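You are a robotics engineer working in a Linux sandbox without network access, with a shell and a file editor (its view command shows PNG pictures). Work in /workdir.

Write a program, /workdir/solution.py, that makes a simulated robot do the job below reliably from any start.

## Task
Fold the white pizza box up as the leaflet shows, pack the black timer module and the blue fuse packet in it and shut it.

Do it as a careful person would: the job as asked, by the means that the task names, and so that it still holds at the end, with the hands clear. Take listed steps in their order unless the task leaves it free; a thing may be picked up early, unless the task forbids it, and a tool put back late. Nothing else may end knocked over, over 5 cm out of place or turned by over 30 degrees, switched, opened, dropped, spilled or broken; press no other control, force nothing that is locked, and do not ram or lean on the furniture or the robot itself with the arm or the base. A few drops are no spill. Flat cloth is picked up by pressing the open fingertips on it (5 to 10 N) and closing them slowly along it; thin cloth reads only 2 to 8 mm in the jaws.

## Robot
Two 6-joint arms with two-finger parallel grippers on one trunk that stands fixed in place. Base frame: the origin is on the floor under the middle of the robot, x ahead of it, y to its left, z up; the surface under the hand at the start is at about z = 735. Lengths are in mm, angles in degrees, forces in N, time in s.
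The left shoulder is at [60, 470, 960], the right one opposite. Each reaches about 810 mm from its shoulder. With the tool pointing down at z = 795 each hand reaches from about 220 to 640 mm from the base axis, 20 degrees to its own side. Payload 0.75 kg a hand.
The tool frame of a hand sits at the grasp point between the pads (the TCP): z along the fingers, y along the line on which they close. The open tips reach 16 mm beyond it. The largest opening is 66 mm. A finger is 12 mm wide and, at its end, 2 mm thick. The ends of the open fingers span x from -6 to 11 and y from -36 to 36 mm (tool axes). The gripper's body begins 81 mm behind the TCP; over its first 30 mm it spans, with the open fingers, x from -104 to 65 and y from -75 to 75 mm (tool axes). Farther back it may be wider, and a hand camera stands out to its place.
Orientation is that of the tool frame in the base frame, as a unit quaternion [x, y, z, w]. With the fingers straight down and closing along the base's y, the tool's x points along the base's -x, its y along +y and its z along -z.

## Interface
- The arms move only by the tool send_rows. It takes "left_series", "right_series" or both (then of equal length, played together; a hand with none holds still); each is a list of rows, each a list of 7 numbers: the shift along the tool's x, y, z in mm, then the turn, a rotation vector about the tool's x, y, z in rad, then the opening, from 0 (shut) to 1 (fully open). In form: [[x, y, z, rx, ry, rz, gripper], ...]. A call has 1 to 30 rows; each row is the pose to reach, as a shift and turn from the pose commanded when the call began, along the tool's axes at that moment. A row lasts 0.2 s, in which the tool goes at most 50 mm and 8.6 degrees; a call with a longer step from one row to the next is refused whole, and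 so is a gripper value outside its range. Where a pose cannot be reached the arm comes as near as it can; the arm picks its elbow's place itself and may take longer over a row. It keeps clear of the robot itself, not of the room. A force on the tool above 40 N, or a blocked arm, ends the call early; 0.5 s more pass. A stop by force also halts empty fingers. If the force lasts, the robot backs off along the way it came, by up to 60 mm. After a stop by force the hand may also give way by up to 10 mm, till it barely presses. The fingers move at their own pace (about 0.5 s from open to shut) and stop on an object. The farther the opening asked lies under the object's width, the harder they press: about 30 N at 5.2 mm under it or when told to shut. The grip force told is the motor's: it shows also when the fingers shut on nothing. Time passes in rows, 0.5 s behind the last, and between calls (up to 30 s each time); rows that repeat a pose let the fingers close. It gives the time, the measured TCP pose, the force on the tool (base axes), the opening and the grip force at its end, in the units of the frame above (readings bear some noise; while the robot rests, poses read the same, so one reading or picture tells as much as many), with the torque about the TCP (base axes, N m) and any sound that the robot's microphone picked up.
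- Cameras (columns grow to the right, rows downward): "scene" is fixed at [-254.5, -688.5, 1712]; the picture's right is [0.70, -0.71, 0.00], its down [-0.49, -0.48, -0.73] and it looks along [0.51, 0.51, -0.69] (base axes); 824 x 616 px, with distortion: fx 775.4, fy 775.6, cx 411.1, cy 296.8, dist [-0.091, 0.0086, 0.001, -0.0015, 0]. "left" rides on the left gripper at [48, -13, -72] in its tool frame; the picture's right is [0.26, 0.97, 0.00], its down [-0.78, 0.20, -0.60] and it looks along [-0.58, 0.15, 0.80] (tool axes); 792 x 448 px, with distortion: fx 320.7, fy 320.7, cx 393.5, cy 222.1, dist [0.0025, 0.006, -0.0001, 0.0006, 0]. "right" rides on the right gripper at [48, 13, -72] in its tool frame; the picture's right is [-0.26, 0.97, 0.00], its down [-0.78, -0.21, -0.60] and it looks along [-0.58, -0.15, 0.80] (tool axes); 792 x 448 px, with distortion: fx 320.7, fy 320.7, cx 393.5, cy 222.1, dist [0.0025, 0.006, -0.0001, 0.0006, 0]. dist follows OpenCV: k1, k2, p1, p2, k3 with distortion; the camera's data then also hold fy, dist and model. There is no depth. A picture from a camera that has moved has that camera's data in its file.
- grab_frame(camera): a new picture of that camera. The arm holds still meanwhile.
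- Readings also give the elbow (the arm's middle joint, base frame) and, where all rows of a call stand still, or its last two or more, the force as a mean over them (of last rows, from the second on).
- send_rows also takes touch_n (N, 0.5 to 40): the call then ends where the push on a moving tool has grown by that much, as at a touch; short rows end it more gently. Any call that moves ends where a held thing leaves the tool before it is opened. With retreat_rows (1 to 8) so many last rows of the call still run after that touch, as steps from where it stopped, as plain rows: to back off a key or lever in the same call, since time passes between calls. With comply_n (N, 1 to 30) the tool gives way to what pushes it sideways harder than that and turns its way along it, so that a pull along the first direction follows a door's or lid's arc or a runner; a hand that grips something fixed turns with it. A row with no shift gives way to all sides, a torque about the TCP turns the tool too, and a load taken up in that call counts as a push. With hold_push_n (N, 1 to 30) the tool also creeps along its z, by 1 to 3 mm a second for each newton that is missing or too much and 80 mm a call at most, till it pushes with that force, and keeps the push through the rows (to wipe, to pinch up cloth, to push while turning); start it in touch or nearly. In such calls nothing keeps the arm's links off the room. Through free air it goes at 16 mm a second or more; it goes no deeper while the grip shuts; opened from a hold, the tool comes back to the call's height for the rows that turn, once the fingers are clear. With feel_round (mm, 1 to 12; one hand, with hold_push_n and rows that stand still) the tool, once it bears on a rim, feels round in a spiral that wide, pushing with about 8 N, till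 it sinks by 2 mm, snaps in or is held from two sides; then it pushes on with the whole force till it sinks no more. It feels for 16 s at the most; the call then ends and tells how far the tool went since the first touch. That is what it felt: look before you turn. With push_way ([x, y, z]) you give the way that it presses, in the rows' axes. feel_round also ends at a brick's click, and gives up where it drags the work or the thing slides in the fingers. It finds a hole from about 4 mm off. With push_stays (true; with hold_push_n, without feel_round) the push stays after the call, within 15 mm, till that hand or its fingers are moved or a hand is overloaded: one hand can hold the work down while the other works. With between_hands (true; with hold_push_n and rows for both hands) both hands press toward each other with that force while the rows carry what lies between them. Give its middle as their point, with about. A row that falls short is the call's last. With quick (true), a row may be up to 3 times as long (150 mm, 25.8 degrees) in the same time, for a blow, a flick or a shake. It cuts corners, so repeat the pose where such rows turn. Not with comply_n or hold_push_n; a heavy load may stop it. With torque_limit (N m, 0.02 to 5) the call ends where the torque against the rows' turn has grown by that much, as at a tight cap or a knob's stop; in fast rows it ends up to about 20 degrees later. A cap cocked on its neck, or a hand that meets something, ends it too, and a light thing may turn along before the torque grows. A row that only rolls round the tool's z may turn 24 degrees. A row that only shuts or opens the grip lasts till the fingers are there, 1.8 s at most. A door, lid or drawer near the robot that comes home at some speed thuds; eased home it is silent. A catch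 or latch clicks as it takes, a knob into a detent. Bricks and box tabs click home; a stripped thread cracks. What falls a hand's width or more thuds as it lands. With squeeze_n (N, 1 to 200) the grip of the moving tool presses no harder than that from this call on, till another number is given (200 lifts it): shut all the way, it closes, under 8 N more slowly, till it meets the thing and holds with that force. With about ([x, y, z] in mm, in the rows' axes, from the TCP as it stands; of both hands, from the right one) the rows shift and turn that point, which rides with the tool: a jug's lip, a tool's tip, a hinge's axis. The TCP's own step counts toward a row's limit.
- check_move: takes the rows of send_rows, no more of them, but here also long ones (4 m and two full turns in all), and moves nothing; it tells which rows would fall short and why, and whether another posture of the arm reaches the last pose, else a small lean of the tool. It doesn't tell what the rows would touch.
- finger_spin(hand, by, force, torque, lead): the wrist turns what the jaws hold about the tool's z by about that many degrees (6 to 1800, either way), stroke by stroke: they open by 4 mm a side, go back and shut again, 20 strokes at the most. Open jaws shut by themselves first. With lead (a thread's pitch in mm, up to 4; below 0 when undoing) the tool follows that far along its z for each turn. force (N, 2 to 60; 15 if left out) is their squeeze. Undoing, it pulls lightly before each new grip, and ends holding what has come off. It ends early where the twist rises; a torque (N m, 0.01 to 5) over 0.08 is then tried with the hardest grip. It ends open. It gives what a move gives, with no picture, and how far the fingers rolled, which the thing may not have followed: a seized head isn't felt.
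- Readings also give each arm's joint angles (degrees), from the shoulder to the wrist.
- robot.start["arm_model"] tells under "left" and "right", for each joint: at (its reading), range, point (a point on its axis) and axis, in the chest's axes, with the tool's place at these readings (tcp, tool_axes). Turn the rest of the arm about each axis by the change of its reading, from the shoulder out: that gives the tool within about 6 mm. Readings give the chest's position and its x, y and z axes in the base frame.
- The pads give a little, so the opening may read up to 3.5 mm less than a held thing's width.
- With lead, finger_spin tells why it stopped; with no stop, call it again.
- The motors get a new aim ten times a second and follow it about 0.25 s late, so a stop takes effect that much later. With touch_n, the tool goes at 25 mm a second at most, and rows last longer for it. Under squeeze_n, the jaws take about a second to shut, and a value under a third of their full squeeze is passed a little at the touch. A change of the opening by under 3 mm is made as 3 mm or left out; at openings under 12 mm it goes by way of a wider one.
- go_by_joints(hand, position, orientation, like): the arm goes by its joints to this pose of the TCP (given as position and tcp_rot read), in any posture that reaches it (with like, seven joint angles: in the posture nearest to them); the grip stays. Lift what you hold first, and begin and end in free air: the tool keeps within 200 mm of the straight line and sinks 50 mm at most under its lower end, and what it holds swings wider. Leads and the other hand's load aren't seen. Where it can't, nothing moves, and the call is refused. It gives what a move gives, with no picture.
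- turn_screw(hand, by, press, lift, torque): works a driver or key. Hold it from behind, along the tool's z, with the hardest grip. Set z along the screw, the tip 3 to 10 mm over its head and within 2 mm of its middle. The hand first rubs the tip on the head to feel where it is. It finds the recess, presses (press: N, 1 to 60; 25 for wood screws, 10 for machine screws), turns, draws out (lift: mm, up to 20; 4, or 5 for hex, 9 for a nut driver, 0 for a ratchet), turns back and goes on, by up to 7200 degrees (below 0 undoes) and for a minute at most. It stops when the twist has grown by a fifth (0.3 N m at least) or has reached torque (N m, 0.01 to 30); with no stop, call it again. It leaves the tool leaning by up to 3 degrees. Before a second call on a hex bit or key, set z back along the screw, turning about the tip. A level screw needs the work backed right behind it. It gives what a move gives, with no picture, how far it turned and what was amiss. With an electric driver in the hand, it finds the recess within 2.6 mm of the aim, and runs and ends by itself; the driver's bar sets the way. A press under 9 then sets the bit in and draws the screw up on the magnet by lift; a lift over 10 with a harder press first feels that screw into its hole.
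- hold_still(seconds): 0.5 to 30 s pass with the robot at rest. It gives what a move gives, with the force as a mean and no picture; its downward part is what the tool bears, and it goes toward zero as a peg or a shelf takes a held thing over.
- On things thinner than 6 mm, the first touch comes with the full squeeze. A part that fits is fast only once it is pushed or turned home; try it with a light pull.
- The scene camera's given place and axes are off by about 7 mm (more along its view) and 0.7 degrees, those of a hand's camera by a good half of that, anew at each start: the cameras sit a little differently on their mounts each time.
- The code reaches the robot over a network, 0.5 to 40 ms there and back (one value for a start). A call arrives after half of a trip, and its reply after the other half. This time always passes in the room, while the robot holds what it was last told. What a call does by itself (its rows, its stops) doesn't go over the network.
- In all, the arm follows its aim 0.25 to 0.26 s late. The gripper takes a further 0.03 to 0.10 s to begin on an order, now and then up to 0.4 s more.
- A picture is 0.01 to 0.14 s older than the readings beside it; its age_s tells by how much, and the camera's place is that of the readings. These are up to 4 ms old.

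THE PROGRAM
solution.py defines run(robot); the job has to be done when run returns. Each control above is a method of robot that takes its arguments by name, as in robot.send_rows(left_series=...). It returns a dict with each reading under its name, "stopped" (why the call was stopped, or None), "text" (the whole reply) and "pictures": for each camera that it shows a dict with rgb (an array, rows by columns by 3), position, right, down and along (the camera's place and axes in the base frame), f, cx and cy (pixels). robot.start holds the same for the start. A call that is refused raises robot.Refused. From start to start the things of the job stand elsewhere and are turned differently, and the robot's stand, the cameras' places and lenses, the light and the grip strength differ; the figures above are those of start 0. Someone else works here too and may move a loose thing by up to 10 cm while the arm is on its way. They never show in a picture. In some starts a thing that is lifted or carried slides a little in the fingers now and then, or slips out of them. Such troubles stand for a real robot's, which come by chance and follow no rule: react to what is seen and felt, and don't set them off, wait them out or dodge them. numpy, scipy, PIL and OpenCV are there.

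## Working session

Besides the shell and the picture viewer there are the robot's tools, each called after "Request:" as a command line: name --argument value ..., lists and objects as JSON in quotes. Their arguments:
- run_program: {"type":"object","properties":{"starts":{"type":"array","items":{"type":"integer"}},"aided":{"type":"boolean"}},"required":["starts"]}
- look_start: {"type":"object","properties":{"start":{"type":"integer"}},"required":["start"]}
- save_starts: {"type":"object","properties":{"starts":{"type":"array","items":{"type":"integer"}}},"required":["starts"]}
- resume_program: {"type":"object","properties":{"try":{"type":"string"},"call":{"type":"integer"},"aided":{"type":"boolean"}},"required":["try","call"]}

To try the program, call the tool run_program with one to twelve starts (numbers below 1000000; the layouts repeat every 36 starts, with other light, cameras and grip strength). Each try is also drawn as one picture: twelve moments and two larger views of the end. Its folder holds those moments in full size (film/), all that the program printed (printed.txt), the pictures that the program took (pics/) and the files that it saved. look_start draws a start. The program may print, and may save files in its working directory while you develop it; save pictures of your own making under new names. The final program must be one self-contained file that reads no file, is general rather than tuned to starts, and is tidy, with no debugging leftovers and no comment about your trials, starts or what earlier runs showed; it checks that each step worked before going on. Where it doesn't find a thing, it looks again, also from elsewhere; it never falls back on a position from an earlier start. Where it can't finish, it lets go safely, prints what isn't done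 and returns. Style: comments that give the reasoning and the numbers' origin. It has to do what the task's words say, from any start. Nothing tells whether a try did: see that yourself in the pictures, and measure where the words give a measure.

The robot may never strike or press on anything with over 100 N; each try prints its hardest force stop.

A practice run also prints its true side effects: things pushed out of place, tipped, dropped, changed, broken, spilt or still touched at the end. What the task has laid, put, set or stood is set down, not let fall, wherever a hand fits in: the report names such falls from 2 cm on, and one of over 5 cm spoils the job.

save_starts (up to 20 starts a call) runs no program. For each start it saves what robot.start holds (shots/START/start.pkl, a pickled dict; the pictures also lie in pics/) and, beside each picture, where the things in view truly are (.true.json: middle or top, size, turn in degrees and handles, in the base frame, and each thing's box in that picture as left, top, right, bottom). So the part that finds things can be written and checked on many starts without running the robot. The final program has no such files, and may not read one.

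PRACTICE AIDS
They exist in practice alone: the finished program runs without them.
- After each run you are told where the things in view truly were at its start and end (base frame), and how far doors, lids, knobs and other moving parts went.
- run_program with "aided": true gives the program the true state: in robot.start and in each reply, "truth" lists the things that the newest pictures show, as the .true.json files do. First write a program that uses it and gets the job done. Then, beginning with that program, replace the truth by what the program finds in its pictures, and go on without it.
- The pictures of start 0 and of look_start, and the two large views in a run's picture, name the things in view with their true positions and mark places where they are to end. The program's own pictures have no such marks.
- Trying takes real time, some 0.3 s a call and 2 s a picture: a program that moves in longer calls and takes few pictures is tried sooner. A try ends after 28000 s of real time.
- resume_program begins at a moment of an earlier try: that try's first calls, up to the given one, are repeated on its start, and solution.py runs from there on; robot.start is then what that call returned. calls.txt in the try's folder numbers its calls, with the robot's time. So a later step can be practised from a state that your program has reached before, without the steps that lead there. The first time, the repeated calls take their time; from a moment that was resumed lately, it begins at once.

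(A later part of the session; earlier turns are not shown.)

```bash
cd /workdir; cp exp.py tmp/exp_inject.py; cp -r src src_053; sed -n 1,345p src/g_steps.py
```

```text
# ---------------------------------------------------------------- the steps
# A crease that was folded to some angle and held there for about 10 s springs back to
# 0.68 times that angle less 12 degrees. All folds overshoot by that rule.
SKEWS = {(sign, skew): abs(skew) / 5 for sign in (1, -1) for skew in (0, -15, 15, -30, 30)}
PINCHES = {(s, sign, lean): abs(lean) / 6 for s, sign, lean in product((1, -1), (1, -1), (0, 15, -15, 30, -30))}
NOTHING = np.zeros((0, 4))
RAISED = 7.    # degrees at which a fingertip fits under a panel's free edge


def scoop(edge, d, slope, tilt, sign, skew, under):
    """The outer finger of the open hand on the lower corner of a free edge that points along d,
    its tip `under` mm past that corner but 2 mm off the table."""
    down = -d * sind(tilt + 5) - Z * cosd(tilt + 5)
    corner = edge - (Z * cosd(slope) - d * sind(slope)) * CARD / 2
    depth = np.clip((corner[2] - TABLE - 2 - abs(skew) / 12) / -down[2], 0, under)
    return Pose(corner + down * depth, leaning(-d, tilt, sign * d) @ Ry(skew), finger(sign), OPEN)


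def wall_pinch(box, v, s, sign, lean):
    """The shut fingers 19 mm down a side wall, leaning along it."""
    point, R = box.on('side+' if s > 0 else 'side-', 115 * s, v)
    n = R[:, 2]
    return Pose(point, frame(n * n[2] - Z, n * sign) @ Ry(lean * sign))


class Step:
    """One hand works on the card while the other holds the box down with a fingertip.

    A step tells whether it is `done`, which creases it changes and to what (`result`), the `ways`
    to do it, the working hand's `pose` at each stage, and the `spots` on which to hold.
    """
    push, ways, name, tried, tries = 14., SKEWS, '', (), 0

    def __str__(self):
        return f'{type(self).__name__.lower()} {self.name}'.strip()

    def bent(self, box, a):
        return box.but({self.name: a})

    def moving_card(self, box):
        return np.vstack([self.bent(box, a).standing() for a in self.stages(box)])

    def work(self, box):
        return Strokes(self.ways, lambda *way: [self.pose(box, a, *way) for a in self.stages(box)], box.standing())

    def holds(self, box):
        return Strokes(fingertip_ways(self.spots), lambda spot, *way: [fingertip(box.at(*spot, CARD), *way)],
                       self.moving_card(box), presses=True)

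    def team(self, box):
        box = box.but(place=(0, 0, 0))
        return Team(self.work(box), self.holds(box))

    def plan(self, eyes):
        """Score, hand, way and helping ways where the box lies now. Ways that were tried before count for less."""
        team = self.team(eyes.box)
        for strokes in (team.work, *team.helps):
            strokes.cost += [2 * self.tried.count(way) for way in strokes.ways]
        return team.choose(eyes.room, eyes.box.place)

    def perform(self, eyes, hand, way, helps):
        self.eyes, self.bot, self.way, self.helps = eyes, eyes.bot, way, helps
        self.tried += (way, *helps)
        self.arm = getattr(self.bot, hand)
        self.helper = self.bot.other(self.arm)
        self.run()

    @property
    def box(self):
        return self.eyes.box

    def at(self, a, **details):
        return self.pose(self.box, a, *self.way, **details)

    def hold_pose(self):
        spot, *way = self.helps[0]
        return self.box.placed(fingertip(Box().at(*spot, CARD), *way))

    def engage(self, hover):
        """Bring both hands over the box, make sure that it is still there, and hold it down."""
        self.bot.travel({self.arm: hover, self.helper: self.hold_pose().slack(Z * 22)}, self.eyes.headroom())
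        self.eyes.glance(self.helper, strict=True)
        hold = self.hold_pose()
        Path(self.helper).to(hold.slack(Z * 6), 2).to(hold.but(load=-Z * self.push), 4).play()
        self.eyes.glance(self.arm, self.loose())

    def loose(self):
        """The creases that holding the box down may change."""
        return ()

    def line_up(self, pose, rows=None):
        Path(self.arm).to(pose, rows).play()
        self.arm.settle()

    def leave(self, path):
        """Play the working hand's way out. The other lets go at its end, or first if it is in the way."""
        late = Path(self.helper).wait(len(path) - 2).relax().by(Z * 60)
        if self.bot.keep_apart([path, late]):
            path.play(late)
        else:
            self.release()
            path.play()

    def release(self):
        """The holding hand backs off along its fingers, or straight up if the other hand is in that way."""
        back, up = (Path(self.helper).relax().by(way) for way in (-70 * self.helper.goal.R[:, 2], 60 * Z))
        (back if self.bot.keep_apart([back]) else up).play()


class Lift(Step):
    """Give a side its first bend: hold it flat and lift the blank by the opposite edge.

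    A flat edge leaves no gap for a finger, so that one is lifted by friction, pushing 7 N against it.
    """
    top = 48.

    def __init__(self, name, far):
        self.name, self.far, self.result = name, far, {name: 14.}
        _, (u, v), (s, _), _ = PANELS[name]
        self.spots = [(u + 19 * s, v + shift) for shift in (0, -12, 12)]

    def done(self, box):
        return box.angle[self.name] >= RAISED

    def stages(self, box):
        return 0, self.top / 2, self.top

    def work(self, box):
        flat = bool(box.angle[self.far] < RAISED)
        self.ways = {(flat, sign, skew): cost for (sign, skew), cost in SKEWS.items() if not (flat and skew)}
        return super().work(box)

    def moving_card(self, box):
        hinge, d, _ = box.crease(self.name)
        card = hinge + (box.but({self.name: 0}).points() - hinge) @ rmat(np.cross(Z, d) * self.top).T
        return np.insert(card[card[:, 2] > TABLE + 8], 3, 3., axis=1)

    def pose(self, box, a, flat, sign, skew):
        hinge, (far_hinge, d, depth) = box.crease(self.name)[0], box.crease(self.far)
        # The lifted side gives way by about a fifth of the angle.
        r, slope = d * cosd(a) + Z * sind(a), 1.2 * a + box.angle[self.far]
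        edge = hinge + r * norm(far_hinge - hinge) + (d * cosd(slope) + Z * sind(slope)) * depth
        if flat:
            return scoop(edge, d, slope, 8 + .3 * a, sign, 0, 0).but(load=.3 * Z - 7 * r)
        return scoop(edge, d, slope, 26, sign, skew, 12 + a / 6)

    def loose(self):
        return self.name, self.far

    def run(self):
        arm, flat, d = self.arm, self.way[0], self.box.crease(self.far)[1]
        self.engage(self.at(0).slack(d * (6 if flat else 18) + Z * 40))
        start = self.at(0)
        self.line_up(start.slack(d * 5 + Z * 10 if flat else d * 16 + Z))
        if flat:
            Path(arm).to(start.but(d * 4, load=-1.5 * Z), 3).wait(1).to(start.but(load=start.load - Z), 4).play()
            for a in (.2, .6, 1.2):    # it slips unless the fingertip leaves the table slowly
                Path(arm).through([self.at(a)]).play()
        path = Path(arm) if flat else Path(arm).to(start, 3)
        path.through(map(self.at, (2, 3, 4.5, 6, 8, *steps(8, self.top, 2.5)))).play()
        path = Path(arm).through(self.at(a).but(load=self.at(a).load * np.interp(a, [15, 30], [0, .5]))
                                 for a in steps(self.top, 13, 5))
        self.leave(path.by(d * 22).by(Z * 30).wait(1))


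class Fold(Step):
    """Get a finger under a raised panel and fold it over to `top`, from where it springs back."""

    def __init__(self, name, spots, top, least, rest):
        self.name, self.spots, self.top, self.least, self.result = name, spots, top, least, {name: rest}

    def done(self, box):
        return box.angle[self.name] >= self.least

    def stages(self, box):
        return box.angle[self.name], 60, 90, (90 + self.top) / 2, self.top

    def pose(self, box, a, sign, skew):
        hinge, d, depth = box.crease(self.name)
        r, n = d * cosd(a) + Z * sind(a), Z * cosd(a) - d * sind(a)
        pose = scoop(hinge + r * depth, d, a, np.interp(a, [20, 90, 172], [26, 6, 28]), sign, skew, 11)
        # Past upright the fingertip itself bears on the panel's outer face.
        point = hinge + r * (depth - 11) - n * CARD / 2 if a > 85 else pose.point
        return pose.but(point=point, load=n * np.interp(a - box.angle[self.name], [0, 20, 160], [0, 2, 4]))

    def loose(self):
        return [NAMES[i] for i in family(NAMES.index(self.name))[:-1]]

    def run(self):
        d = self.box.crease(self.name)[1]
        self.engage(self.at(self.box.angle[self.name]).slack(d * 20 + Z * 30))
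        start = self.box.angle[self.name]
        self.line_up(self.at(start).slack(d * 16 + Z))
        Path(self.arm).to(self.at(start), 3).through(map(self.at, steps(start, self.top, 7))).play()
        self.bot.hold(10)
        self.leave(Path(self.arm).through(self.at(a).slack() for a in steps(self.top, .6 * self.top - 8, 10)).by(Z * 55))


class Ear(Step):
    """Pinch an ear from above and roll the wrist. Pushed from outside, it would only tilt its side wall."""
    push = 9.
    ways = {(sign, lean, direction): lean / 4 for sign in (1, -1) for lean in (0, 15, 28)
            for direction in range(0, 360 if lean else 1, 45)}

    def __init__(self, end, tag):
        self.end, self.name, self.side, self.s = end, f'{end} ear{tag}', 'side' + tag, int(tag + '1')
        # A front ear must stay short of square, or the inner wall lands on it. A back ear that stays
        # short hangs over the back wall and locks it.
        self.e, self.top, self.least = (-1, 146., 80) if end == 'front' else (1, 153., 85)
        self.result = {self.name: self.least + 6.}

    def done(self, box):
        return box.angle[self.name] >= self.least or box.angle[self.end] > 30

    def holds(self, box):
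        far = (130, 180) if self.end == 'front' else (-100, -135) if box.angle['front'] < 30 else (-15, 175)
        self.spots = [(u, v) for v in far for u in (0, -50 * self.s)]
        return super().holds(box)

    def stages(self, box):
        return np.linspace(box.angle[self.name], self.top, 6)

    def pose(self, box, a, sign, lean, direction, width=0., wall=76.):
        """The side wall leans out to `wall` meanwhile, which lifts the ear's corner off the floor."""
        side = np.interp(a - box.angle[self.name], [0, 40], [box.angle[self.side], wall if box.angle['front'] < 30 else 89])
        point, R = box.but({self.name: a, self.side: side}).on(self.name, 115 * self.s, 93 * self.e)
        z, n = box.R @ Rz(direction) @ X * np.tan(np.radians(lean)) - self.s * R[:, 0], R[:, 2]
        return Pose(point, frame(z - n * (n @ z), n * sign), TIP, width)

    def run(self):
        self.engage(self.at(self.box.angle[self.name], width=26).slack(Z * 35))
        start = self.box.angle[self.name]
        self.line_up(self.at(start, width=26), 4)
        Path(self.arm).through([self.at(start)]).wait(2).play(squeeze_n=200)
        Path(self.arm).through(map(self.at, steps(start, self.top, 7))).play()
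        self.bot.hold(8)
        path = Path(self.arm).through(self.at(a, wall=wall) for a, wall in np.linspace((self.top, 76), (.58 * self.top, 84), 9))
        path.to(self.at(.58 * self.top, wall=92), 2).wait(2).to(self.at(.58 * self.top, wall=86), 1)
        self.leave(path.by(0, 3, width=20).by(Z * 55))


class Tip(Step):
    """Give a panel its first bend: hold it flat and tip the box up by one of its side walls."""
    top = 42.

    def __init__(self, name, spot, along=25):
        self.name, self.spots, self.along, self.result = name, [spot], along, {name: 16.}
        self.ways = {way: cost for way, cost in PINCHES.items() if way[0] * spot[0] <= 0}

    def done(self, box):
        return box.angle[self.name] >= RAISED + 2

    def stages(self, box):
        return np.linspace(0, self.top, 6)

    def turn(self, box, a):
        """The box tips about the crease or, for a wing, about the edge of the base 6 mm beyond it."""
        hinge, d, _ = box.crease(self.name)
        return hinge + 6 * box.U * (d @ box.U), rmat(np.cross(Z, d) * a)

    def moving_card(self, box):
        (hinge, T), card = self.turn(box, self.top), box.but({self.name: 0}).standing()
        return np.vstack([card, np.insert(hinge + (card[:, :3] - hinge) @ T.T, 3, 3., axis=1)])

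    def pose(self, box, a, *way, width=0.):
        pinch, (hinge, T) = wall_pinch(box, self.along, *way), self.turn(box, a)
        return Pose(hinge + T @ (pinch.point - hinge), T @ pinch.R, TIP, width)

    def loose(self):
        return [NAMES[i] for i in family(NAMES.index(self.name))[:-1]]

    def run(self):
        arm, back = self.arm, -self.at(0).R[:, 2]
        self.engage(self.at(0, width=30).slack(back * 35))
        self.line_up(self.at(0, width=30), 4)
        Path(arm).through([self.at(0)]).wait(2).play(squeeze_n=6)
        Path(arm).through(self.at(a).but(load=2 * Z) for a in steps(0, self.top, 4)).play()
        self.bot.hold(3)
        Path(arm).through(map(self.at, steps(self.top, .45 * self.top, 5))).play()
        self.release()    # held any longer, the panel would be bent flat again
        Path(arm).through(map(self.at, steps(.45 * self.top, 0, 5))).by(0, 3, width=28).by(back * 45).play(squeeze_n=200)


class Roll(Step):
    """Raise the front wall, curl the inner wall over the ears and push its tabs into the slots.

    The inner finger leads the inner wall; the outer one comes to back the front wall. The stage
    `a` is the sum of the three creases' angles.
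    """
    push, name, result = 16., 'front', ROLLED
    spots = [(u, v) for v in (30, 38) for u in (0, 20, -20)]
    ways = {(u, *way): cost for u in (20, -20) for way, cost in SKEWS.items()}

    def done(self, box):
        return box.rolled

    def start(self, box):
        return box.total(*ROLLED)

    def stages(self, box):
        return [max(a, self.start(box)) for a in (0, 60, 90, 120, 160, 190, 210, 230, 270)]

    def bent(self, box, a):
        front = min(box.angle['front'] + a - self.start(box), 90)
        top = min(box.angle['top'] + (a - front - box.angle['top'] - box.angle['inner']) * .6, 80)
        return box.but({'front': front, 'top': top, 'inner': a - front - top})

    def pose(self, box, a, u, sign, skew):
        V, start, bent = box.V, self.start(box), self.bent(box, a)
        point, R = bent.on('inner', u, -111.3 - np.interp(a, [190, 235], [31, 37]), -1)
        if a < 76:
            point = bent.on('inner', u, -152.3, -1)[0] + 11 * (V * sind(14) - Z * cosd(14))
        tilt = np.interp(a, [90, 180, 200, 225, 250], [35, 20, 8, -2, -3])
        width = np.interp(a, [45, 90, 150, 180], [14, 66, 66, 46]) if a < 190 else (box.local(point)[1] + 64) / cosd(tilt)
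        load = R[:, 2] * min(np.interp(a, [85, 100], [2.5, 6]), (a - start) / 10) + V * np.interp(a, [190, 250], [0, 6])
        return Pose(point, leaning(V, tilt, sign * V) @ Ry(skew), finger(sign, width + 3 * (a < 150)), width, load)

    def ridge(self, box, u, tilt, sign, skew):
        """The shut fingers on an end of the wall's top, leaning in along it."""
        way = -np.sign(u) * box.U
        return Pose(box.at(u, -55.5, 49), leaning(way, tilt, sign * way) @ Ry(skew))

    def team(self, box):
        box = box.but(place=(0, 0, 0))
        ways = {(u, tilt, sign, skew): abs(tilt - 25) / 5 + abs(skew) / 5
                for u, tilt, sign, skew in product((-72, 72), (25, 35), (1, -1), (0, 10, -10))}
        team = Team(self.work(box), self.holds(box), Strokes(ways, lambda *way: [self.ridge(box, *way)], box.standing()))
        team.gaps[1] = team.work.gaps_to(team.helps[1], slice(-1, None))    # it comes only at the end
        return team

    def loose(self):
        return tuple(self.result)

    def run(self):
        arm, helper, V = self.arm, self.helper, self.box.V
        self.engage(self.at(self.start(self.box)).slack(Z * 30 - V * 20))
        start = self.start(self.box)
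        self.line_up(self.at(start).slack(Z * 12 * (start > 90) - V * 16))
        Path(arm).to(self.at(start), 3).through(map(self.at, steps(start, 270, 6))).play()
        Path(arm).through([self.at(270).but(width=0.)]).wait(5).play()
        for _ in range(3):
            if arm.width > 12:
                self.bot.hold(2)
```

```bash
cd /workdir; sed -n 346,700p src/g_steps.py
```

```text
        Path(arm).wait(2).play(squeeze_n=16)
        # The tabs click in only if the wall is pressed down while the pinching fingers slide down it.
        ridge = self.ridge(self.box, *self.helps[1])
        back, side = -ridge.R[:, 2], self.box.U * np.sign(self.helps[1][0])
        Path(helper).relax().by(Z * 70).over(ridge.slack(side * 20 + V * 90 + Z * 40), 80).to(ridge.slack(back * 30)).to(ridge.slack(Z * 6)).play()
        helper.settle()
        self.bot.heard, pinch = '', Pose(arm.point(), arm.goal.R)
        Path(helper).to(ridge.but(load=-Z * 20), 5).wait(1).play()
        for force in (8, 14, 20, 26):
            Path(arm).to(pinch.but(load=-Z * force), 2).wait(3).play()
            if self.bot.heard.count('click') >= 2:
                break
        Path(arm).to(Pose(arm.point(), pinch.R), 3).by(0, 3, width=40).wait(1).play(squeeze_n=200)
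        Path(helper).relax().by(back * 40).play()
        Path(arm).by(Z * 60).play()


class Raise(Step):
    """Swing the back wall and the lid up, leading them by the flap's outer face.

    The fingertip sticks to the card and would buckle the lid if it crept toward the crease, so
    it runs on a spiral that widens by 2.5 mm.
    """
    name, top, result = 'back', 100., {'back': 45., 'lid': 4.}
    spots = [(u, v) for v in (0, 15) for u in (0, -30, 30)]

    def done(self, box):
        return box.total('back', 'lid') >= 33

    def stages(self, box):
        return np.linspace(box.angle['back'], self.top, 6)

    def bent(self, box, a):
        return box.but({'back': min(a, 90), 'lid': box.angle['lid'] + max(a - 90, 0)})

    def pose(self, box, a, sign, skew):
        raised = self.bent(box, a)
        _, along, n = raised.on('lid', 0, 0)[1].T
        point = raised.on('flap', 0, 225.7, -1)[0] + along * np.interp(a, [0, 90], [1, 3.5])
        R = leaning(-box.V, np.interp(a, [0, 30, 70], [38, 30, 18]), sign * box.V) @ Ry(skew)
        return Pose(point, R, finger(sign), OPEN, n * np.interp(a - box.angle['back'], [0, 15], [0, 1.8]))

    def run(self):
        V = self.box.V
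        self.engage(self.at(self.box.angle['back']).slack(V * 22 + Z * 55))
        start = self.box.angle['back']
        self.line_up(self.at(start).slack(V * 16))
        Path(self.arm).to(self.at(start), 3).through(map(self.at, steps(start, self.top, 4))).play()
        self.bot.hold(8)
        self.leave(Path(self.arm).through(self.at(a).slack() for a in steps(self.top, 36, 8)).by(V * 12).by(Z * 70))


class Pack(Step):
    """The right hand takes one of the goods across its width and sets it down in its half of the box.

    The places leave 12 mm or more to where the wings and the flap come down.
    """
    result, packed, LEANS = {}, False, (0, 15, -15, 28, -28)

    def __init__(self, good, u):
        self.good, self.name, self.u = good, good.name, u

    def done(self, box):
        return self.packed

    def grip(self, foot, yaw, lean, width=0.):
        return Pose(foot + 4 * Z, Rz(yaw) @ frame(-Z, Y) @ Ry(lean), TIP, width)

    def team(self, box):
        box = box.but(place=(0, 0, 0))
        ways = {(yaw, lean): abs(lean) / 4 for yaw, lean in product(range(0, 360, 90), self.LEANS)}
        return Team(Strokes(ways, lambda *way: [self.grip(box.at(self.u, 9, CARD), *way)], box.standing()), hands=('right',))

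    def stroke(self, count, first, last, lean):
        """From where the good lies to its place, no higher than it must be to pass what stands in its way."""
        foot, spot, card = self.good.foot, self.box.at(self.u, 9, CARD), self.box.standing()
        poses = []
        for t in np.linspace(0, 1, count):
            point = foot + (spot - foot) * t
            away = np.maximum(norm(card[:, :2] - point[:2], axis=1) - 52, 0)
            point[2] = max(TABLE + 36, (card[:, 2] + 11 - away).max())
            poses.append(self.grip(point, first + (last - first) * t, lean))
        return [self.grip(foot, first, lean), *poses, self.grip(spot, last, lean)]

    def reach(self):
        """Hover over the good till its own camera shows it right under the fingers. Returns the way to carry it."""
        arm, good, eyes = self.arm, self.good, self.eyes
        for _ in range(3):
            square = (self.box.place[2] - good.yaw + 45) % 90 - 45
            ways = {(first, first + square + turn, lean): abs(lean) / 4 + abs(square + turn) / 60 for first, turn, lean
                    in product((good.yaw, good.yaw + 180), range(-180, 181, 90), self.LEANS)}
            team = Team(Strokes(ways, lambda *way: self.stroke(6, *way), self.box.standing()), hands=('right',))
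            score, _, (first, last, lean), _ = team.choose(eyes.room, (0, 0, 0))
            print('    way', round(score), round(first), round(last), lean)
            if score < -15:
                break
            foot, yaw, grip = good.foot, good.yaw, self.grip(good.foot, first, lean, OPEN)
            self.bot.travel({arm: grip.slack(-80 * grip.R[:, 2])}, eyes.headroom())
            if not good.find(eyes.view('right'), foot, self.box):
                self.search()
            turned = (good.yaw - yaw + 90) % 180 - 90
            if norm(good.foot - foot) < 12 and abs(turned) < 12:
                return first + turned, last, lean
        raise Trouble(f'the {self.name} could not be reached')

    def search(self):
        known = [] if self.good.foot is None else [self.good.foot]
        board = [] if self.eyes.room.board is None else [self.eyes.room.board]
        table = [(self.eyes.room.line[1] + x, y) for y in (-290, -130, -400) for x in (120, 260)]
        self.eyes.search(self.good, [*known, *board, self.box.at(0, 0), *table])
        u, v, _ = self.box.local(self.good.corners()).T
        print('    packed', u, v)
        # It has to lie in its own half, clear of where the wings and the flap come down.
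        self.packed = (np.abs(u * np.sign(self.u) - 37) < 45).all() and -35 < v.min() and v.max() < 58

    def holding(self):
        return abs(self.arm.width + 1.5 - self.good.size[1]) < 5    # the pads give by up to 3.5 mm

    def check_grip(self):
        if not self.holding():
            raise Trouble(f'the {self.name} is not in the fingers')

    def set_down(self, pose):
        self.line_up(pose.slack(8 * Z), 5)
        self.line_up(pose, 3)
        self.bot.laden = False
        Path(self.arm).by(0, 4, width=self.good.size[1] + 11).wait(1).by(-70 * pose.R[:, 2]).play()

    def carry(self, way):
        arm, good = self.arm, self.good
        grip, *carry, _ = self.stroke(int(norm(self.box.local(good.foot)) / 16) + 4, *way)
        ready = grip.but(width=good.size[1] + 18)    # no wider, since it may lie near a wall
        self.line_up(ready.but(-22 * grip.R[:, 2]))
        self.line_up(ready, 3)
        Path(arm).through([grip]).wait(5).play(squeeze_n=good.squeeze)
        self.check_grip()
        try:
            self.bot.laden = True
            Path(arm).to(carry[0], 4).through(carry).play()
            self.check_grip()
            self.eyes.glance(arm, strict=True)
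            self.set_down(self.stroke(2, *way)[-1])
        except Trouble:
            self.bot.hold(1.5)    # time for empty fingers to shut
            if self.bot.laden and self.holding():    # then it goes back where it lay
                nearest = int(np.argmin([norm(pose.point[:2] - arm.point()[:2]) for pose in carry]))
                Path(arm).to(carry[nearest], 5).through(carry[nearest::-1]).play()
                self.set_down(grip)
            raise
        finally:
            self.bot.laden, good.foot = False, arm.point()

    def run(self):
        self.eyes.aside(self.helper)
        self.search()
        if not self.packed:    # it may have slipped into its place on an earlier try
            self.carry(self.reach())
            self.search()


class Shut(Step):
    """Lead the lid over, tuck the flap in behind the front wall and press the lid home.

    The stage `a` is the sum of the back wall's and the lid's angles. From 150 on the hand forks
    the box's back corner: one finger lies on the lid, the other backs the back wall.
    """
    name, result = 'lid', SHUT

    def done(self, box):
        return box.shut and self.start(box) >= 174

    def start(self, box):
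        return box.total('back', 'lid')

    def bent(self, box, a):
        lid = max(min(box.angle['lid'], 50), a - 90)
        return box.but({'back': a - lid, 'lid': lid})

    def pose(self, box, a, sign, skew):
        V, bent = box.V, self.bent(box, a)
        point, R = bent.on('lid', 0, 104.7 + np.interp(a, [80, 140, 146, 149], [100, 104, 54, 43.5]), -1)
        if a < 81:    # so far the lid overhangs, and the finger's side bears on its end
            point = bent.on('lid', 0, 217.7, -1)[0] - np.interp(a, [45, 81], [16, 13]) * (V * sind(9) + Z * cosd(9))
        # The second finger comes down 5 mm behind the corner, and only then closes in on the wall.
        width, tilt = np.interp(a, [149, 150], [60, 54]), np.interp(a, [100, 135, 146, 149, 165, 181], [30, 22, 22, 40, 33, 31])
        force = min(np.interp(a, [90, 140, 149], [2, 2.8, 4.5]), (a - self.start(box)) / 20)
        load = unit(R[:, 2] - Z * np.interp(a, [100, 140], [0, 1])) * force
        return Pose(point, leaning(-V, tilt, sign * V) @ Ry(skew), finger(-sign, width + 2), width, load)

    def tucker(self, box, v, h, sign, skew):
        return Pose(box.at(0, v, h), leaning(box.V, 45, sign * box.V) @ Ry(skew))

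    def team(self, box):
        box = box.but(place=(0, 0, 0))
        lead = Strokes(SKEWS, lambda *way: [self.pose(box, a, *way) for a in (self.start(box), 135, 146, 150, 156, 166)], NOTHING)
        spots = (-57, WALL), (-57, WALL), (-57, WALL), (-92, 100), (-47, 68), (-51, 50)
        return Team(lead, Strokes(SKEWS, lambda *way: [self.tucker(box, *spot, *way) for spot in spots], NOTHING))

    def hold_pose(self):
        return self.tucker(self.box, -57, WALL + .5, *self.helps[0])

    def on_flap(self, a, fold):
        """The tucking fingertip 24 mm down the flap, whose crease takes 0.09 N for each degree beyond its rest."""
        point, R = self.bent(self.box, a).but({'flap': fold}).on('flap', 0, 241.7, -1)
        return self.hold_pose().but(point=point, load=R[:, 2] * .09 * max(fold - 52, 0))

    def steer(self, goals, within, rounds):
        """Bring soft arms to their goals against the card, adding 0.35 N for each mm that they are short."""
        for _ in range(rounds):
            self.bot.play([Path(arm).to(goal.but(load=goal.load + self.extra[arm]), 2) for arm, goal in goals.items()])
            short = {arm: goal.point - arm.point(goal.at) for arm, goal in goals.items()}
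            for arm in goals:
                short[arm] -= self.box.U * (self.box.U @ short[arm])
                self.extra[arm] = np.clip(self.extra[arm] + .35 * short[arm], -5, 5)
            print('    steer', *(x @ self.box.R[:, 1:] for arm in goals for x in (short[arm], self.extra[arm])))
            if max(map(norm, short.values())) < within:
                break
        return max(map(norm, short.values()))

    def tuck(self):
        """The flap's edge passes the front wall from 98 degrees on, while the lid is 19 degrees open or more.
        The fingertip sticks to the card, so its track sets both the flap's and the lid's angle."""
        arm, helper, V = self.arm, self.helper, self.box.V
        self.extra = {arm: np.zeros(3), helper: np.zeros(3)}
        Path(helper).relax().by(Z * 7, 2).wait(1).by(Z * 40 - V * 38).to(self.on_flap(150, 15).slack(Z * 6 - V * 10)).play()
        self.steer({arm: self.at(150), helper: self.on_flap(150, 15)}, 1.5, 4)
        self.eyes.view(helper.hand)
        for a, fold in (*np.linspace((150, 40), (155, 104), 6), (159, 103), (163, 102), (166, 101)):
            tip, lid = self.on_flap(a, fold), self.at(a)
            lid = lid.but(load=lid.load - V * (V @ tip.load))
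            # A fingertip that has to push much harder than reckoned is too near the crease or on the flap's edge.
            if self.steer({arm: lid, helper: tip}, 2.5, 4 if fold > 100 else 2) > 6 or self.extra[helper] @ V > 4.9:
                raise Trouble('the flap did not go in')
        Path(helper).relax().by(Z * 5 - V * 25).play(Path(arm).to(self.at(168), 2))
        self.eyes.view(helper.hand)

    def run(self):
        arm, V = self.arm, self.box.V
        start = self.start(self.box)
        # A lid that has sprung back half way is seen only to about 10 degrees.
        self.engage(self.at(start).slack(V * (45 if 70 < start < 160 else 22) + Z * 20))
        start = self.start(self.box)
        Path(arm).to(self.at(start), 4).play()
        if not self.box.shut:
            Path(arm).through(map(self.at, (*steps(start, 140, 4), *steps(140, 146, 1), *steps(146, 150, .7)))).play()
            self.tuck()
        path = Path(arm).through(self.at(a).but(load=-7 * Z) for a in (170, 174, 178, 181))
        path.to(path.end.but(load=-16 * Z), 4).play()
        self.bot.hold(10)
        self.leave(Path(arm).relax().by(Z * 8 + V * 4, 3).by(Z * 45 + V * 12, 5))


class Move:
    """One straight stroke that shifts and turns the box by `move`, and how well the arms could do it."""

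    def __init__(self, room, box, move):
        self.move = move
        boxes = [self.along(box, t) for t in np.linspace(0, 1, 7)]
        lying = lying_room(room, box, box.place + np.outer([0, *self.parts()], move))
        score, self.hand, way, helps = self.team(boxes).choose(room, (0, 0, 0))
        self.score, self.ways = min(score, lying.min() - min(lying[0] - 8, 7)), (way, *helps)

    def along(self, box, t):
        return box.but(place=box.place + self.move * t)

    def parts(self):
        """Fractions of the stroke, one for each row, 8 mm apart."""
        return steps(0, 1, 8 / (norm(self.move * SLIDE_MM) + 16))


class Slide(Move):
    """Drag the flat blank with a fingertip of each hand; card grips the pads better than the mat.

    A panel rubs on the mat at its corners, so the fingertips steer well only near corners far apart.
    One of them may slip, so a stroke is kept too short to shove anything far.
    """
    longest = 100.
    SPOTS = {(s * u, v): name + tag * (name == 'side') for s, tag in ((-1, '-'), (1, '+')) for name, u, v in (
        ('flap', 58, 236), ('lid', 72, 200), ('back', 76, 83), ('side', 113, 0), ('front', 76, -85), ('inner', 70, -135))}

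    def team(self, boxes):
        spots = [spot for spot, name in self.SPOTS.items() if all(boxes[0].angle[NAMES[i]] < 5 for i in family(NAMES.index(name)))]
        strokes = []
        for directions in ((-80, -45, -10), (10, 45, 80)):
            ways = {way: abs(way[2] - 27) / 8 for way in fingertip_ways(spots, directions, (10, 20, 32), (0,))}
            strokes.append(Strokes(ways, lambda spot, *way: [fingertip(b.at(*spot, CARD), *way) for b in boxes[::3]], NOTHING, True))
        team = Team(*strokes, hands=('left',))
        team.gaps[0] = np.minimum(team.gaps[0], (cdist(*(s.point[:, 0] for s in strokes)) - 140) / 8)
        return team

    def perform(self, eyes):
        bot = eyes.bot

        def tips(t):
            return [fingertip(self.along(eyes.box, t).at(*spot, CARD), *way) for spot, *way in self.ways]
        bot.travel({arm: tip.slack(Z * 25) for arm, tip in zip(bot.arms, tips(0))}, eyes.headroom())
        eyes.glance(bot.left, strict=True)
        # The finger that goes farther does the work, while pressing with the other mostly adds friction.
        lengths = np.array([norm(b.point - a.point) for a, b in zip(tips(0), tips(1))])
        pushes = 5 + 12 * lengths / lengths.max()
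        bot.play([Path(arm).to(tip.slack(Z * 6), 2).to(tip.but(load=-Z * push), 4) for arm, tip, push in zip(bot.arms, tips(0), pushes)])
        paths, start = [Path(arm) for arm in bot.arms], np.array([arm.point(arm.goal.at) for arm in bot.arms])
        for t in self.parts():
            for path, tip, push in zip(paths, tips(t), pushes):
                along = tip.point - path.end.point
                path.append(tip.but(load=(.4 * along / max(norm(along), 2) - Z) * push))    # friction on the mat
        bot.play(paths)
        end = np.array([arm.point(arm.goal.at) for arm in bot.arms])
        print('    dragged', (end - [tip.point for tip in tips(1)]).ravel(), bot.reply['left_ft_force'], bot.reply['right_ft_force'])
        bot.play([Path(arm).to(arm.goal.but(point=np.append(point[:2], TABLE + CARD), load=-Z * 5), 1).relax().by(Z * 40)
                  for arm, point in zip(bot.arms, end)])
        # The box has gone as the fingertips have, unless they slipped.
        turn = wrap(np.subtract(*(atand(*(line[0] - line[1])[1::-1]) for line in (end, start))))
        origin = end.mean(0) + Rz(turn) @ (eyes.box.at(0, 0) - start.mean(0))
        eyes.box = eyes.box.but(place=(*origin[:2], wrap(eyes.box.place[2] + turn)))


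class Draw(Move):
    """Draw the box along by a side wall, lifted by 2 mm so that only its own weight rubs on the mat."""
    longest = np.inf

    def team(self, boxes):
        ways = {way: cost for way, cost in PINCHES.items() if boxes[0].angle['side+' if way[0] > 0 else 'side-'] > 65}
        strokes = Strokes(ways, lambda *way: [wall_pinch(box, 0, *way) for box in boxes], NOTHING)
        strokes.clear = Strokes(ways, lambda *way: [wall_pinch(boxes[0], 0, *way)], boxes[0].standing()).clear
        return Team(strokes)

    def perform(self, eyes):
        bot, arm = eyes.bot, getattr(eyes.bot, self.hand)

        def pinch(t):
            return wall_pinch(self.along(eyes.box, t), 0, *self.ways[0])
        bot.travel({arm: pinch(0).slack(-40 * pinch(0).R[:, 2], width=30), bot.other(arm): parked(bot.other(arm))}, eyes.headroom())
        eyes.glance(arm, strict=True)
        Path(arm).to(pinch(0).but(width=30), 4).play()
        arm.settle()
        Path(arm).through([pinch(0)]).wait(2).play(squeeze_n=16)
        try:
            Path(arm).by(2 * Z, 2).through(pinch(t).but(2 * Z) for t in self.parts()).to(pinch(1), 2).play()
        finally:
            eyes.box = self.along(eyes.box, min(self.parts(), key=lambda t: norm(pinch(t).p - arm.tool()[0]) + norm(rvec(pinch(t).R.T @ arm.tool()[1]))))
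        Path(arm).by(0, 3, width=28).by(-45 * arm.goal.R[:, 2]).play(squeeze_n=200)
```

```bash
cd /workdir; cat src/e_room.py
```

```text
# ---------------------------------------------------------------- the table and what is on it
CELL = 4.
MAP_X, MAP_Y = np.arange(100, 900, CELL), np.arange(-560, 560, CELL)
MAP = np.stack(np.meshgrid(MAP_X, MAP_Y, indexing='ij'), -1)
TRUNK_X, TRUNK_Z = 180., 838.    # front and top of the robot's own trunk


def from_above(view, height, cells=MAP):
    """The colours that a view shows on a level plane, and where it shows that plane steeply enough."""
    points = np.insert(cells, 2, TABLE + height, axis=-1)
    pixels = view.project(points)
    colour = cv2.remap(cv2.GaussianBlur(view.rgb, (0, 0), 1), np.float32(pixels), None, cv2.INTER_LINEAR)
    inside = ((pixels > 0) & (pixels < view.rgb.shape[1::-1])).all(-1) & (unit(view.p - points)[..., 2] > .4)
    return colour, inside & ((points - view.p) @ view.R[:, 2] > 0), view.sees(pixels)


def footprint(box, shape=MAP.shape[:2], corner=MAP[0, 0]):
    """Map of the cells under a box."""
    cells = np.zeros(shape, np.uint8)
    for name, R, t in zip(NAMES, *box.frames()):
        outline = ((t + np.array(PANELS[name][3]) @ R[:, :2].T)[:, :2] - corner) / CELL
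        cv2.fillPoly(cells, [np.int32(outline[:, ::-1] * 16)], 1, shift=4)
    return cells


def grown(cells, by):
    return distance_transform_edt(cells == 0) * CELL <= by


def outline_matches(view, box):
    """Likely places of a box anywhere on the table, best first: white inside its outline, not around it."""
    colour, inside, clear = from_above(view, CARD)
    least = colour.min(2)
    white = np.float32(np.clip((least / np.percentile(least[inside], 97) - .76) * 8, -1, 1) * inside * clear)
    found = []
    for yaw in range(-180, 180, 4):
        shape = footprint(box.but(place=(0, 0, yaw)), (151, 151), -75 * CELL)
        ring = grown(shape, 28) & (shape == 0)
        score = cv2.filter2D(white, -1, np.float32(shape / shape.sum() - ring / ring.sum()), borderType=cv2.BORDER_CONSTANT)
        found.append((score.max(), *MAP.reshape(-1, 2)[score.argmax()], yaw))
    best = []
    for _, *place in sorted(found, reverse=True):
        if all(abs(wrap(place[2] - other.place[2])) > 40 for other in best):
            best.append(box.but(place=place))
    return best[:3]


class Room:
    """Where the table begins and what stands on it, from calibrated views of the flat blank."""

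    def __init__(self, views, box):
        blank = grown(footprint(box), 8)
        ring = grown(blank, 24) & ~blank
        seen, mat, wood, green = np.zeros((4, *blank.shape))
        for view in views:
            colour, inside, clear = from_above(view, 0)
            colour, clear = np.log(colour + 8), inside & clear
            if (ring & clear).sum() > 100:
                # Tints are taken against the mat beside the blank, which cancels the camera's colour cast.
                r, g, b = np.moveaxis(colour - np.median(colour[ring & clear], 0), -1, 0)
                seen += clear
                mat += clear & (np.abs(r - b) < .11) & (np.abs(2 * g - r - b) < .11) & (g < .3)
                wood += clear & (r - b > .35) & (r > g) & (r - b < .9)
                green += clear & (2 * g - r - b > .2) & (g > r)
        mat, wood, green = (votes > seen * .5 for votes in (mat, wood, green))
        mat = cv2.morphologyEx(np.uint8(mat), cv2.MORPH_OPEN, np.ones((3, 3), np.uint8)) > 0
        labels = cv2.connectedComponents(np.uint8(mat | blank))[1]
        mat &= labels == labels[blank][0]
        # The mat begins a centimetre behind the table's edge; the blank hides some of that line.
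        first = mat.argmax(0)
        usable = mat.any(0) & ~blank[first - 2, np.arange(len(first))] & (seen[first - 2, np.arange(len(first))] > 0)
        if usable.sum() < 20:
            raise Trouble('the edge of the table was not seen')
        self.line = least_squares(lambda c: np.polyval(c, MAP_Y[usable]) - MAP_X[first[usable]],
                                  [0, np.percentile(MAP_X[first[usable]], 30)], loss='cauchy', f_scale=3).x
        taken = ~(mat | wood | blank) & (seen > 0) & (self.on_table(MAP) > 20)
        taken = cv2.morphologyEx(np.uint8(taken), cv2.MORPH_OPEN, np.ones((5, 5), np.uint8)) > 0
        self.board = np.median(MAP[green & taken], 0) if (green & taken).sum() > 50 else None
        low = np.zeros_like(taken) if self.board is None else norm(MAP - self.board, axis=-1) < 190
        self.to_any, self.to_tall = (distance_transform_edt(~cells) * CELL for cells in (taken, taken & ~low))

    def on_table(self, points):
        """How far points lie behind the table's front edge."""
        return points[..., 0] - np.polyval(self.line, points[..., 1])

    def look_up(self, distances, points):
        cell = np.clip((points[..., :2] - MAP[0, 0]) / CELL + .5, 0, np.array(distances.shape) - 1).astype(int)
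        return distances[cell[..., 0], cell[..., 1]]

    def card_room(self, points):
        """How far points of the card keep from other things and from the robot."""
        return np.minimum(self.look_up(self.to_any, points), points[..., 0] - TRUNK_X).min(-1)

    def hand_room(self, centres, radii):
        """The same for the balls of a hand, which may pass over the board and its goods (26 mm high)."""
        low = np.maximum(self.look_up(self.to_any, centres), centres[..., 2] - TABLE - 26)
        return (np.minimum(np.minimum(low, self.look_up(self.to_tall, centres) + 15), trunk_room(centres)) - radii).min(-1)


def trunk_room(points):
    """Distance from the trunk, less the 14 mm that the robot's own check keeps from it and the 6 mm
    by which a pressing hand is commanded beyond its place."""
    return np.hypot(np.maximum(points[..., 0] - TRUNK_X, 0), np.maximum(points[..., 2] - TRUNK_Z, 0)) - 20


class Good:
    """A block to be packed. `stands_out` takes the logarithms of red, green and blue and is high on it."""
    NEARBY = np.stack(np.meshgrid(*[np.arange(-180., 181)] * 2, indexing='ij'), -1)

    def __init__(self, name, size, squeeze, stands_out):
        self.name, self.size, self.squeeze, self.stands_out = name, np.array(size, float), squeeze, stands_out
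        self.foot = self.yaw = None

    def corners(self):
        return self.foot + np.array(list(product((-.5, .5), (-.5, .5), (0,)))) * self.size @ Rz(self.yaw).T

    def find(self, view, near, box):
        """Seen from above at half its height, the block is its rectangle drawn out along the line of sight.
        Whichever threshold gives a patch of just that size has found it."""
        middle, found = np.append(near[:2], TABLE + 14), []
        colour, inside, _ = from_above(view, 14, near[:2] + self.NEARBY)
        colour = np.moveaxis(np.log(colour + 8), -1, 0)
        measure = np.where(inside, self.stands_out(*colour), -6)
        for level in np.arange(np.median(measure), measure.max(), .06):
            for ring in cv2.findContours(np.uint8(measure > level), cv2.RETR_EXTERNAL, cv2.CHAIN_APPROX_NONE)[0]:
                if .4 < cv2.contourArea(ring) / self.size[:2].prod() < 2:
                    centre, sides, yaw = cv2.minAreaRect(ring[..., ::-1].copy())
                    centre, yaw = middle + [*np.subtract(centre, 180), 0], yaw + 90 * (sides[1] > sides[0])
                    sight = (centre - view.p) @ Rz(yaw)
                    slant = np.abs(sight[:2] / sight[2]) * self.size[2]
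                    solid = cv2.contourArea(cv2.convexHull(ring)) / (np.prod(sides) - slant.prod())
                    found.append((norm(sorted(sides)[::-1] - self.size[:2] - slant) + 40 * abs(1 - solid), centre, yaw))
        misfit, centre, yaw = min(found, key=lambda patch: patch[0], default=(99, 0, 0))
        print('    find', self.name, round(misfit, 1), centre, round(yaw))
        if misfit > 10:
            return False
        # It stands on the board if there is green around it, else on the box's floor or on the table.
        red, green, blue = colour[:, inside & (np.abs(norm(near[:2] + self.NEARBY - centre[:2], axis=-1) - 42) < 4)]
        in_box = (np.abs(box.local(centre)[:2]) < [90, 60]).all()
        floor = TABLE + (CARD if in_box else 9. * (np.mean(2 * green - red - blue > .14) > .3))
        centre = view.p + (centre - view.p) * (floor + self.size[2] / 2 - view.p[2]) / (centre - view.p)[2]
        self.foot, self.yaw = np.append(centre[:2], floor), yaw
        return True


def goods():
    """The timer's dark rim runs all round its label. The fuse packet is a light carton, to be held softly."""
    return [Good('timer module', (66, 40, 17), 10, lambda r, g, b: -np.maximum(g, b)),
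            Good('fuse packet', (50, 34, 16), 6, lambda r, g, b: b - (r + g) / 2)]


# ---------------------------------------------------------------- looking
def outward(arm, point):
    return unit((point - SHOULDER[arm.hand]) * [1, 1, 0])


def parked(arm):
    return Pose(np.array([300, -370 * SIGN[arm.hand], TABLE + 250]), frame(-Z, Y), TIP, OPEN)


def viewing(arm, target, R, distance):
    """The pose that shows a target in the strip of the picture that the fingers leave free."""
    place, axes = MOUNT[arm.hand]
    return Pose(target - distance * R @ axes @ unit(np.array([0, -.4, 1])), R, place, OPEN)


def reachable(arm, pose, margin=5):
    balls = pose.balls()
    return (joint_room(arm.hand, pose.p[None], pose.R[None]) > margin
            and (np.minimum(trunk_room(balls) + 16, balls[:, 2] - TABLE - 50) - balls[:, 3]).min() > 30)


def posts(arm):
    """Poses high over the arm's own half of the table from which to look at the box."""
    s = -SIGN[arm.hand]
    for x, y, h, tilt, roll in product((240, 300, 360, 420), (130, 200, 280), (210, 270, 330), (0, 15, 30), range(-80, 81, 20)):
        point = np.array([x, s * y, TABLE + h])
        out = outward(arm, point)
        pose = Pose(point, leaning(out, tilt, np.cross(Z, out)) @ Rz(roll), TIP, OPEN)
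        if reachable(arm, pose) and (pose.balls() @ [0, s, 0, -1]).min() > 35:
            yield pose


class Eyes:
    """Keeps track of the box."""
    # Errors to expect in Arm.cal, from the robot's description.
    CAL_SPREAD = np.repeat([2.5, 4, .4, 5, .6], [6, 3, 3, 3, 2])

    def __init__(self, bot):
        self.bot, self.box, self.room, self.alarmed = bot, Box(), None, False
        self.posts = {arm: list(posts(arm)) for arm in bot.arms}

    def view(self, camera):
        picture = self.bot.call('grab_frame', camera=camera)['pictures'][camera]
        return View(picture) if camera == 'scene' else View(picture, *getattr(self.bot, camera).camera())

    def aside(self, *arms):
        self.bot.travel({arm: parked(arm) for arm in arms}, 200)

    def lookouts(self, box, changed=(), rank=0):
        """The two lookouts, one for each hand, that show a box best, above all the creases that have changed."""
        points, weight = box.points()[::3], 1 + 3 * CARRIES[[NAMES.index(name) for name in changed]].any(0)[POINT_PANEL[::3]]
        shown = []
        for arm in self.bot.arms:
            place, axes = MOUNT[arm.hand]
            rays = points - np.array([pose.p + pose.R @ place for pose in self.posts[arm]])[:, None]
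            x, y, depth = np.moveaxis(rays @ np.array([pose.R @ axes for pose in self.posts[arm]]), -1, 0)
            # The open fingers leave a strip along the top of the picture and a band down its middle.
            free = (np.abs(x) < 1.1 * depth) & (np.abs(y) < .64 * depth) & ((y < -.27 * depth) | (np.abs(x) < .28 * depth))
            shown.append(free * np.minimum(-unit(rays)[..., 2], .85) ** 2 / np.maximum(depth, 300))
        firsts = np.argsort(-shown[0] @ weight)[rank * 25:][:25]
        worth = np.array([np.sqrt(shown[0][i] + shown[1]) @ weight for i in firsts])
        i, j = np.unravel_index(np.argsort(-worth, axis=None)[rank * 200], worth.shape)
        return {arm: self.posts[arm][k] for arm, k in zip(self.bot.arms, (firsts[i], j))}

    def calibration_poses(self, arm, count):
        """Views of the blank that differ from each other as much as the joints allow."""
        poses = []
        for v, tilt, side, roll, distance in product((-20, 110), (0, 20, 42), (-60, 0, 60), range(-150, 151, 30), (220, 330)):
            target = self.box.at(0, v)
            out = outward(arm, target)
            pose = viewing(arm, target, leaning(Rz(side) @ out, tilt, np.cross(Z, out)) @ Rz(roll), distance)
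            # The hand stays on the robot's side of the blank's far edge, where nothing can stand.
            if reachable(arm, pose, 10) and pose.balls()[:, 0].max() < self.box.at(0, 50)[0] + 90 and pose.point[2] > target[2] + distance * .7:
                poses.append(pose)
        q = np.array([arm.joints_for(pose) for pose in poses]) * [3, 2, 2, 1, 1.5, .6]
        chosen = [int(norm(q - q.mean(0), axis=1).argmin())]
        while len(chosen) < count:
            chosen.append(int(cdist(q, q[chosen]).min(1).argmax()))
        return [poses[i] for i in sorted(chosen, key=lambda i: q[i, 5])]

    def shot(self, arm, doubt, boxes):
        """Take a picture and measure where its camera is, relative to the blank. None if nothing fits."""
        view = self.view(arm.hand)
        p, R = view.p, view.R
        for box in boxes(view):
            for tip in (0 * X, 4 * X, -4 * X, 4 * Y, -4 * Y):
                view.p, view.R = box.at(0, 50) + rmat(tip) @ (p - box.at(0, 50)), rmat(tip) @ R
                information = locate_camera(view, box, doubt)
                confirmed, expected = (n.sum() for n in agreement([view], box))
                if confirmed > max(50, .85 * expected):
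                    # The arm itself repeats to about 0.3 mm and 0.1 degrees, however sharp the picture is.
                    doubts = np.linalg.inv(information) * .25 + np.diag(np.repeat([.3, .1], 3) ** 2)
                    self.box = box
                    return dict(arm=arm, q=arm.q, view=view, p=box.local(view.p), R=box.R.T @ view.R,
                                weight=np.linalg.cholesky(np.linalg.inv(doubts)).T)

    def fit_arms(self, shots):
        """Find the arms' errors and the blank's place that explain the shots. Returns each shot's misfit."""
        arms = [arm for arm in self.bot.arms if any(shot['arm'] is arm for shot in shots)]

        def misfits(x):
            box, cals, out = Box(x[:3]), dict(zip(arms, x[3:].reshape(-1, 17))), []
            for shot in shots:
                p, R = shot['arm'].camera(shot['q'], cals[shot['arm']])
                out += [*shot['weight'] @ [*(p - box.at(*shot['p'])), *rvec(R @ shot['R'].T @ box.R.T)]]
            return np.concatenate([out, (x[:3] - self.box.place) / [25, 25, 3], *(c / self.CAL_SPREAD for c in cals.values())])
        fit = least_squares(misfits, np.concatenate([self.box.place, *(arm.cal for arm in arms)]), method='lm')
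        self.box = Box(fit.x[:3])
        for arm, cal in zip(arms, fit.x[3:].reshape(-1, 17)):
            arm.cal = cal
            arm.goal = Pose(arm.point(), arm.tool()[1], TIP, arm.goal.width)
        return norm(fit.fun[:6 * len(shots)].reshape(-1, 6), axis=1)

    def calibrate(self):
        """Find the flat blank, calibrate both arms on it and map the table."""
        left, right = self.bot.arms
        for attempt in range(3):
            self.aside(left, right)
            guesses, shots = outline_matches(self.view('scene'), Box()), []
            self.box = guesses[0] if attempt != 1 else Box((420, 40, 0))
            for arm in (left, right):
                own = []
                for pose in [self.lookouts(self.box)[arm], *self.calibration_poses(arm, 9)]:
                    self.bot.travel({arm: pose}, 90)
                    shot = self.shot(arm, 70 if len(own) < 2 else 30,
                                     lambda view: [self.box] + ([] if shots + own else guesses + outline_matches(view, Box())))
                    if shot:
                        own.append(shot)
                        self.fit_arms(own)
                self.aside(arm)
                shots += own
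            # Shots that disagree mean that the blank was moved meanwhile.
            misfit = self.fit_arms(shots) if shots else []
            print('misfit', np.round(misfit, 1), self.box.place)
            if all(sum(shot['arm'] is arm and m < 8 for shot, m in zip(shots, misfit)) >= 7 for arm in (left, right)):
                for shot in shots:
                    shot['view'].p, shot['view'].R = self.box.at(*shot['p']), self.box.R @ shot['R']
                self.room = Room([shot['view'] for shot in shots], self.box)
                return
        raise Trouble('the blank was not found')

    def lies_well(self):
        return lying_room(self.room, self.box, self.box.place[None])[0] > 4

    def headroom(self, result=()):
        """A height at which the fingertips pass over the box."""
        return max(*(box.points()[:, 2].max() - TABLE + 35 for box in (self.box, self.box.but(result))), 70)

    def glance(self, arm, loose=(), strict=False):
        """Check and sharpen the box's place with the camera of a hand that is already near it."""
        view = self.view(arm.hand)
        box = refine_close(view, self.box, loose, arm.point())
        confirmed, expected = (n.sum() for n in agreement([view], box))
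        if confirmed > .6 * expected:
            self.box = box
        if strict:
            # A second alarm in a row is ignored: the look from above has then found the box in place.
            self.alarmed = not self.alarmed and expected > 15 and confirmed < .45 * expected
            if self.alarmed:
                raise Trouble('the box is no longer where it was')

    def look(self, result, rank):
        """Find the box again from above, after a step that should have brought its creases to `result`."""
        self.bot.travel(self.lookouts(self.box.but(result), result, rank), self.headroom(result))
        box = track([self.view(arm.hand) for arm in self.bot.arms], self.box, result)
        if box is None:
            raise Trouble('the box was not seen')
        self.box = box

    def search(self, good, targets):
        """Look for one of the goods with the right hand's camera, from above each target in turn."""
        arm, card = self.bot.right, self.box.standing()[None]
        for target in (np.array([*xy[:2], TABLE]) for xy in targets):
            out = outward(arm, target)
            poses = (viewing(arm, target, leaning(out, tilt, np.cross(Z, out)) @ Rz(roll), distance)
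                     for tilt, distance, roll in product((10, 25, 40), (260, 330), (0, 45, -45, 90, -90)))
            pose = next((x for x in poses if reachable(arm, x) and gaps(x.balls()[None], card)[0, 0] > 15), None)
            if pose:
                self.bot.travel({arm: pose}, self.headroom())
                if good.find(self.view('right'), target, self.box):
                    return
        raise Trouble(f'the {good.name} was not found')
```

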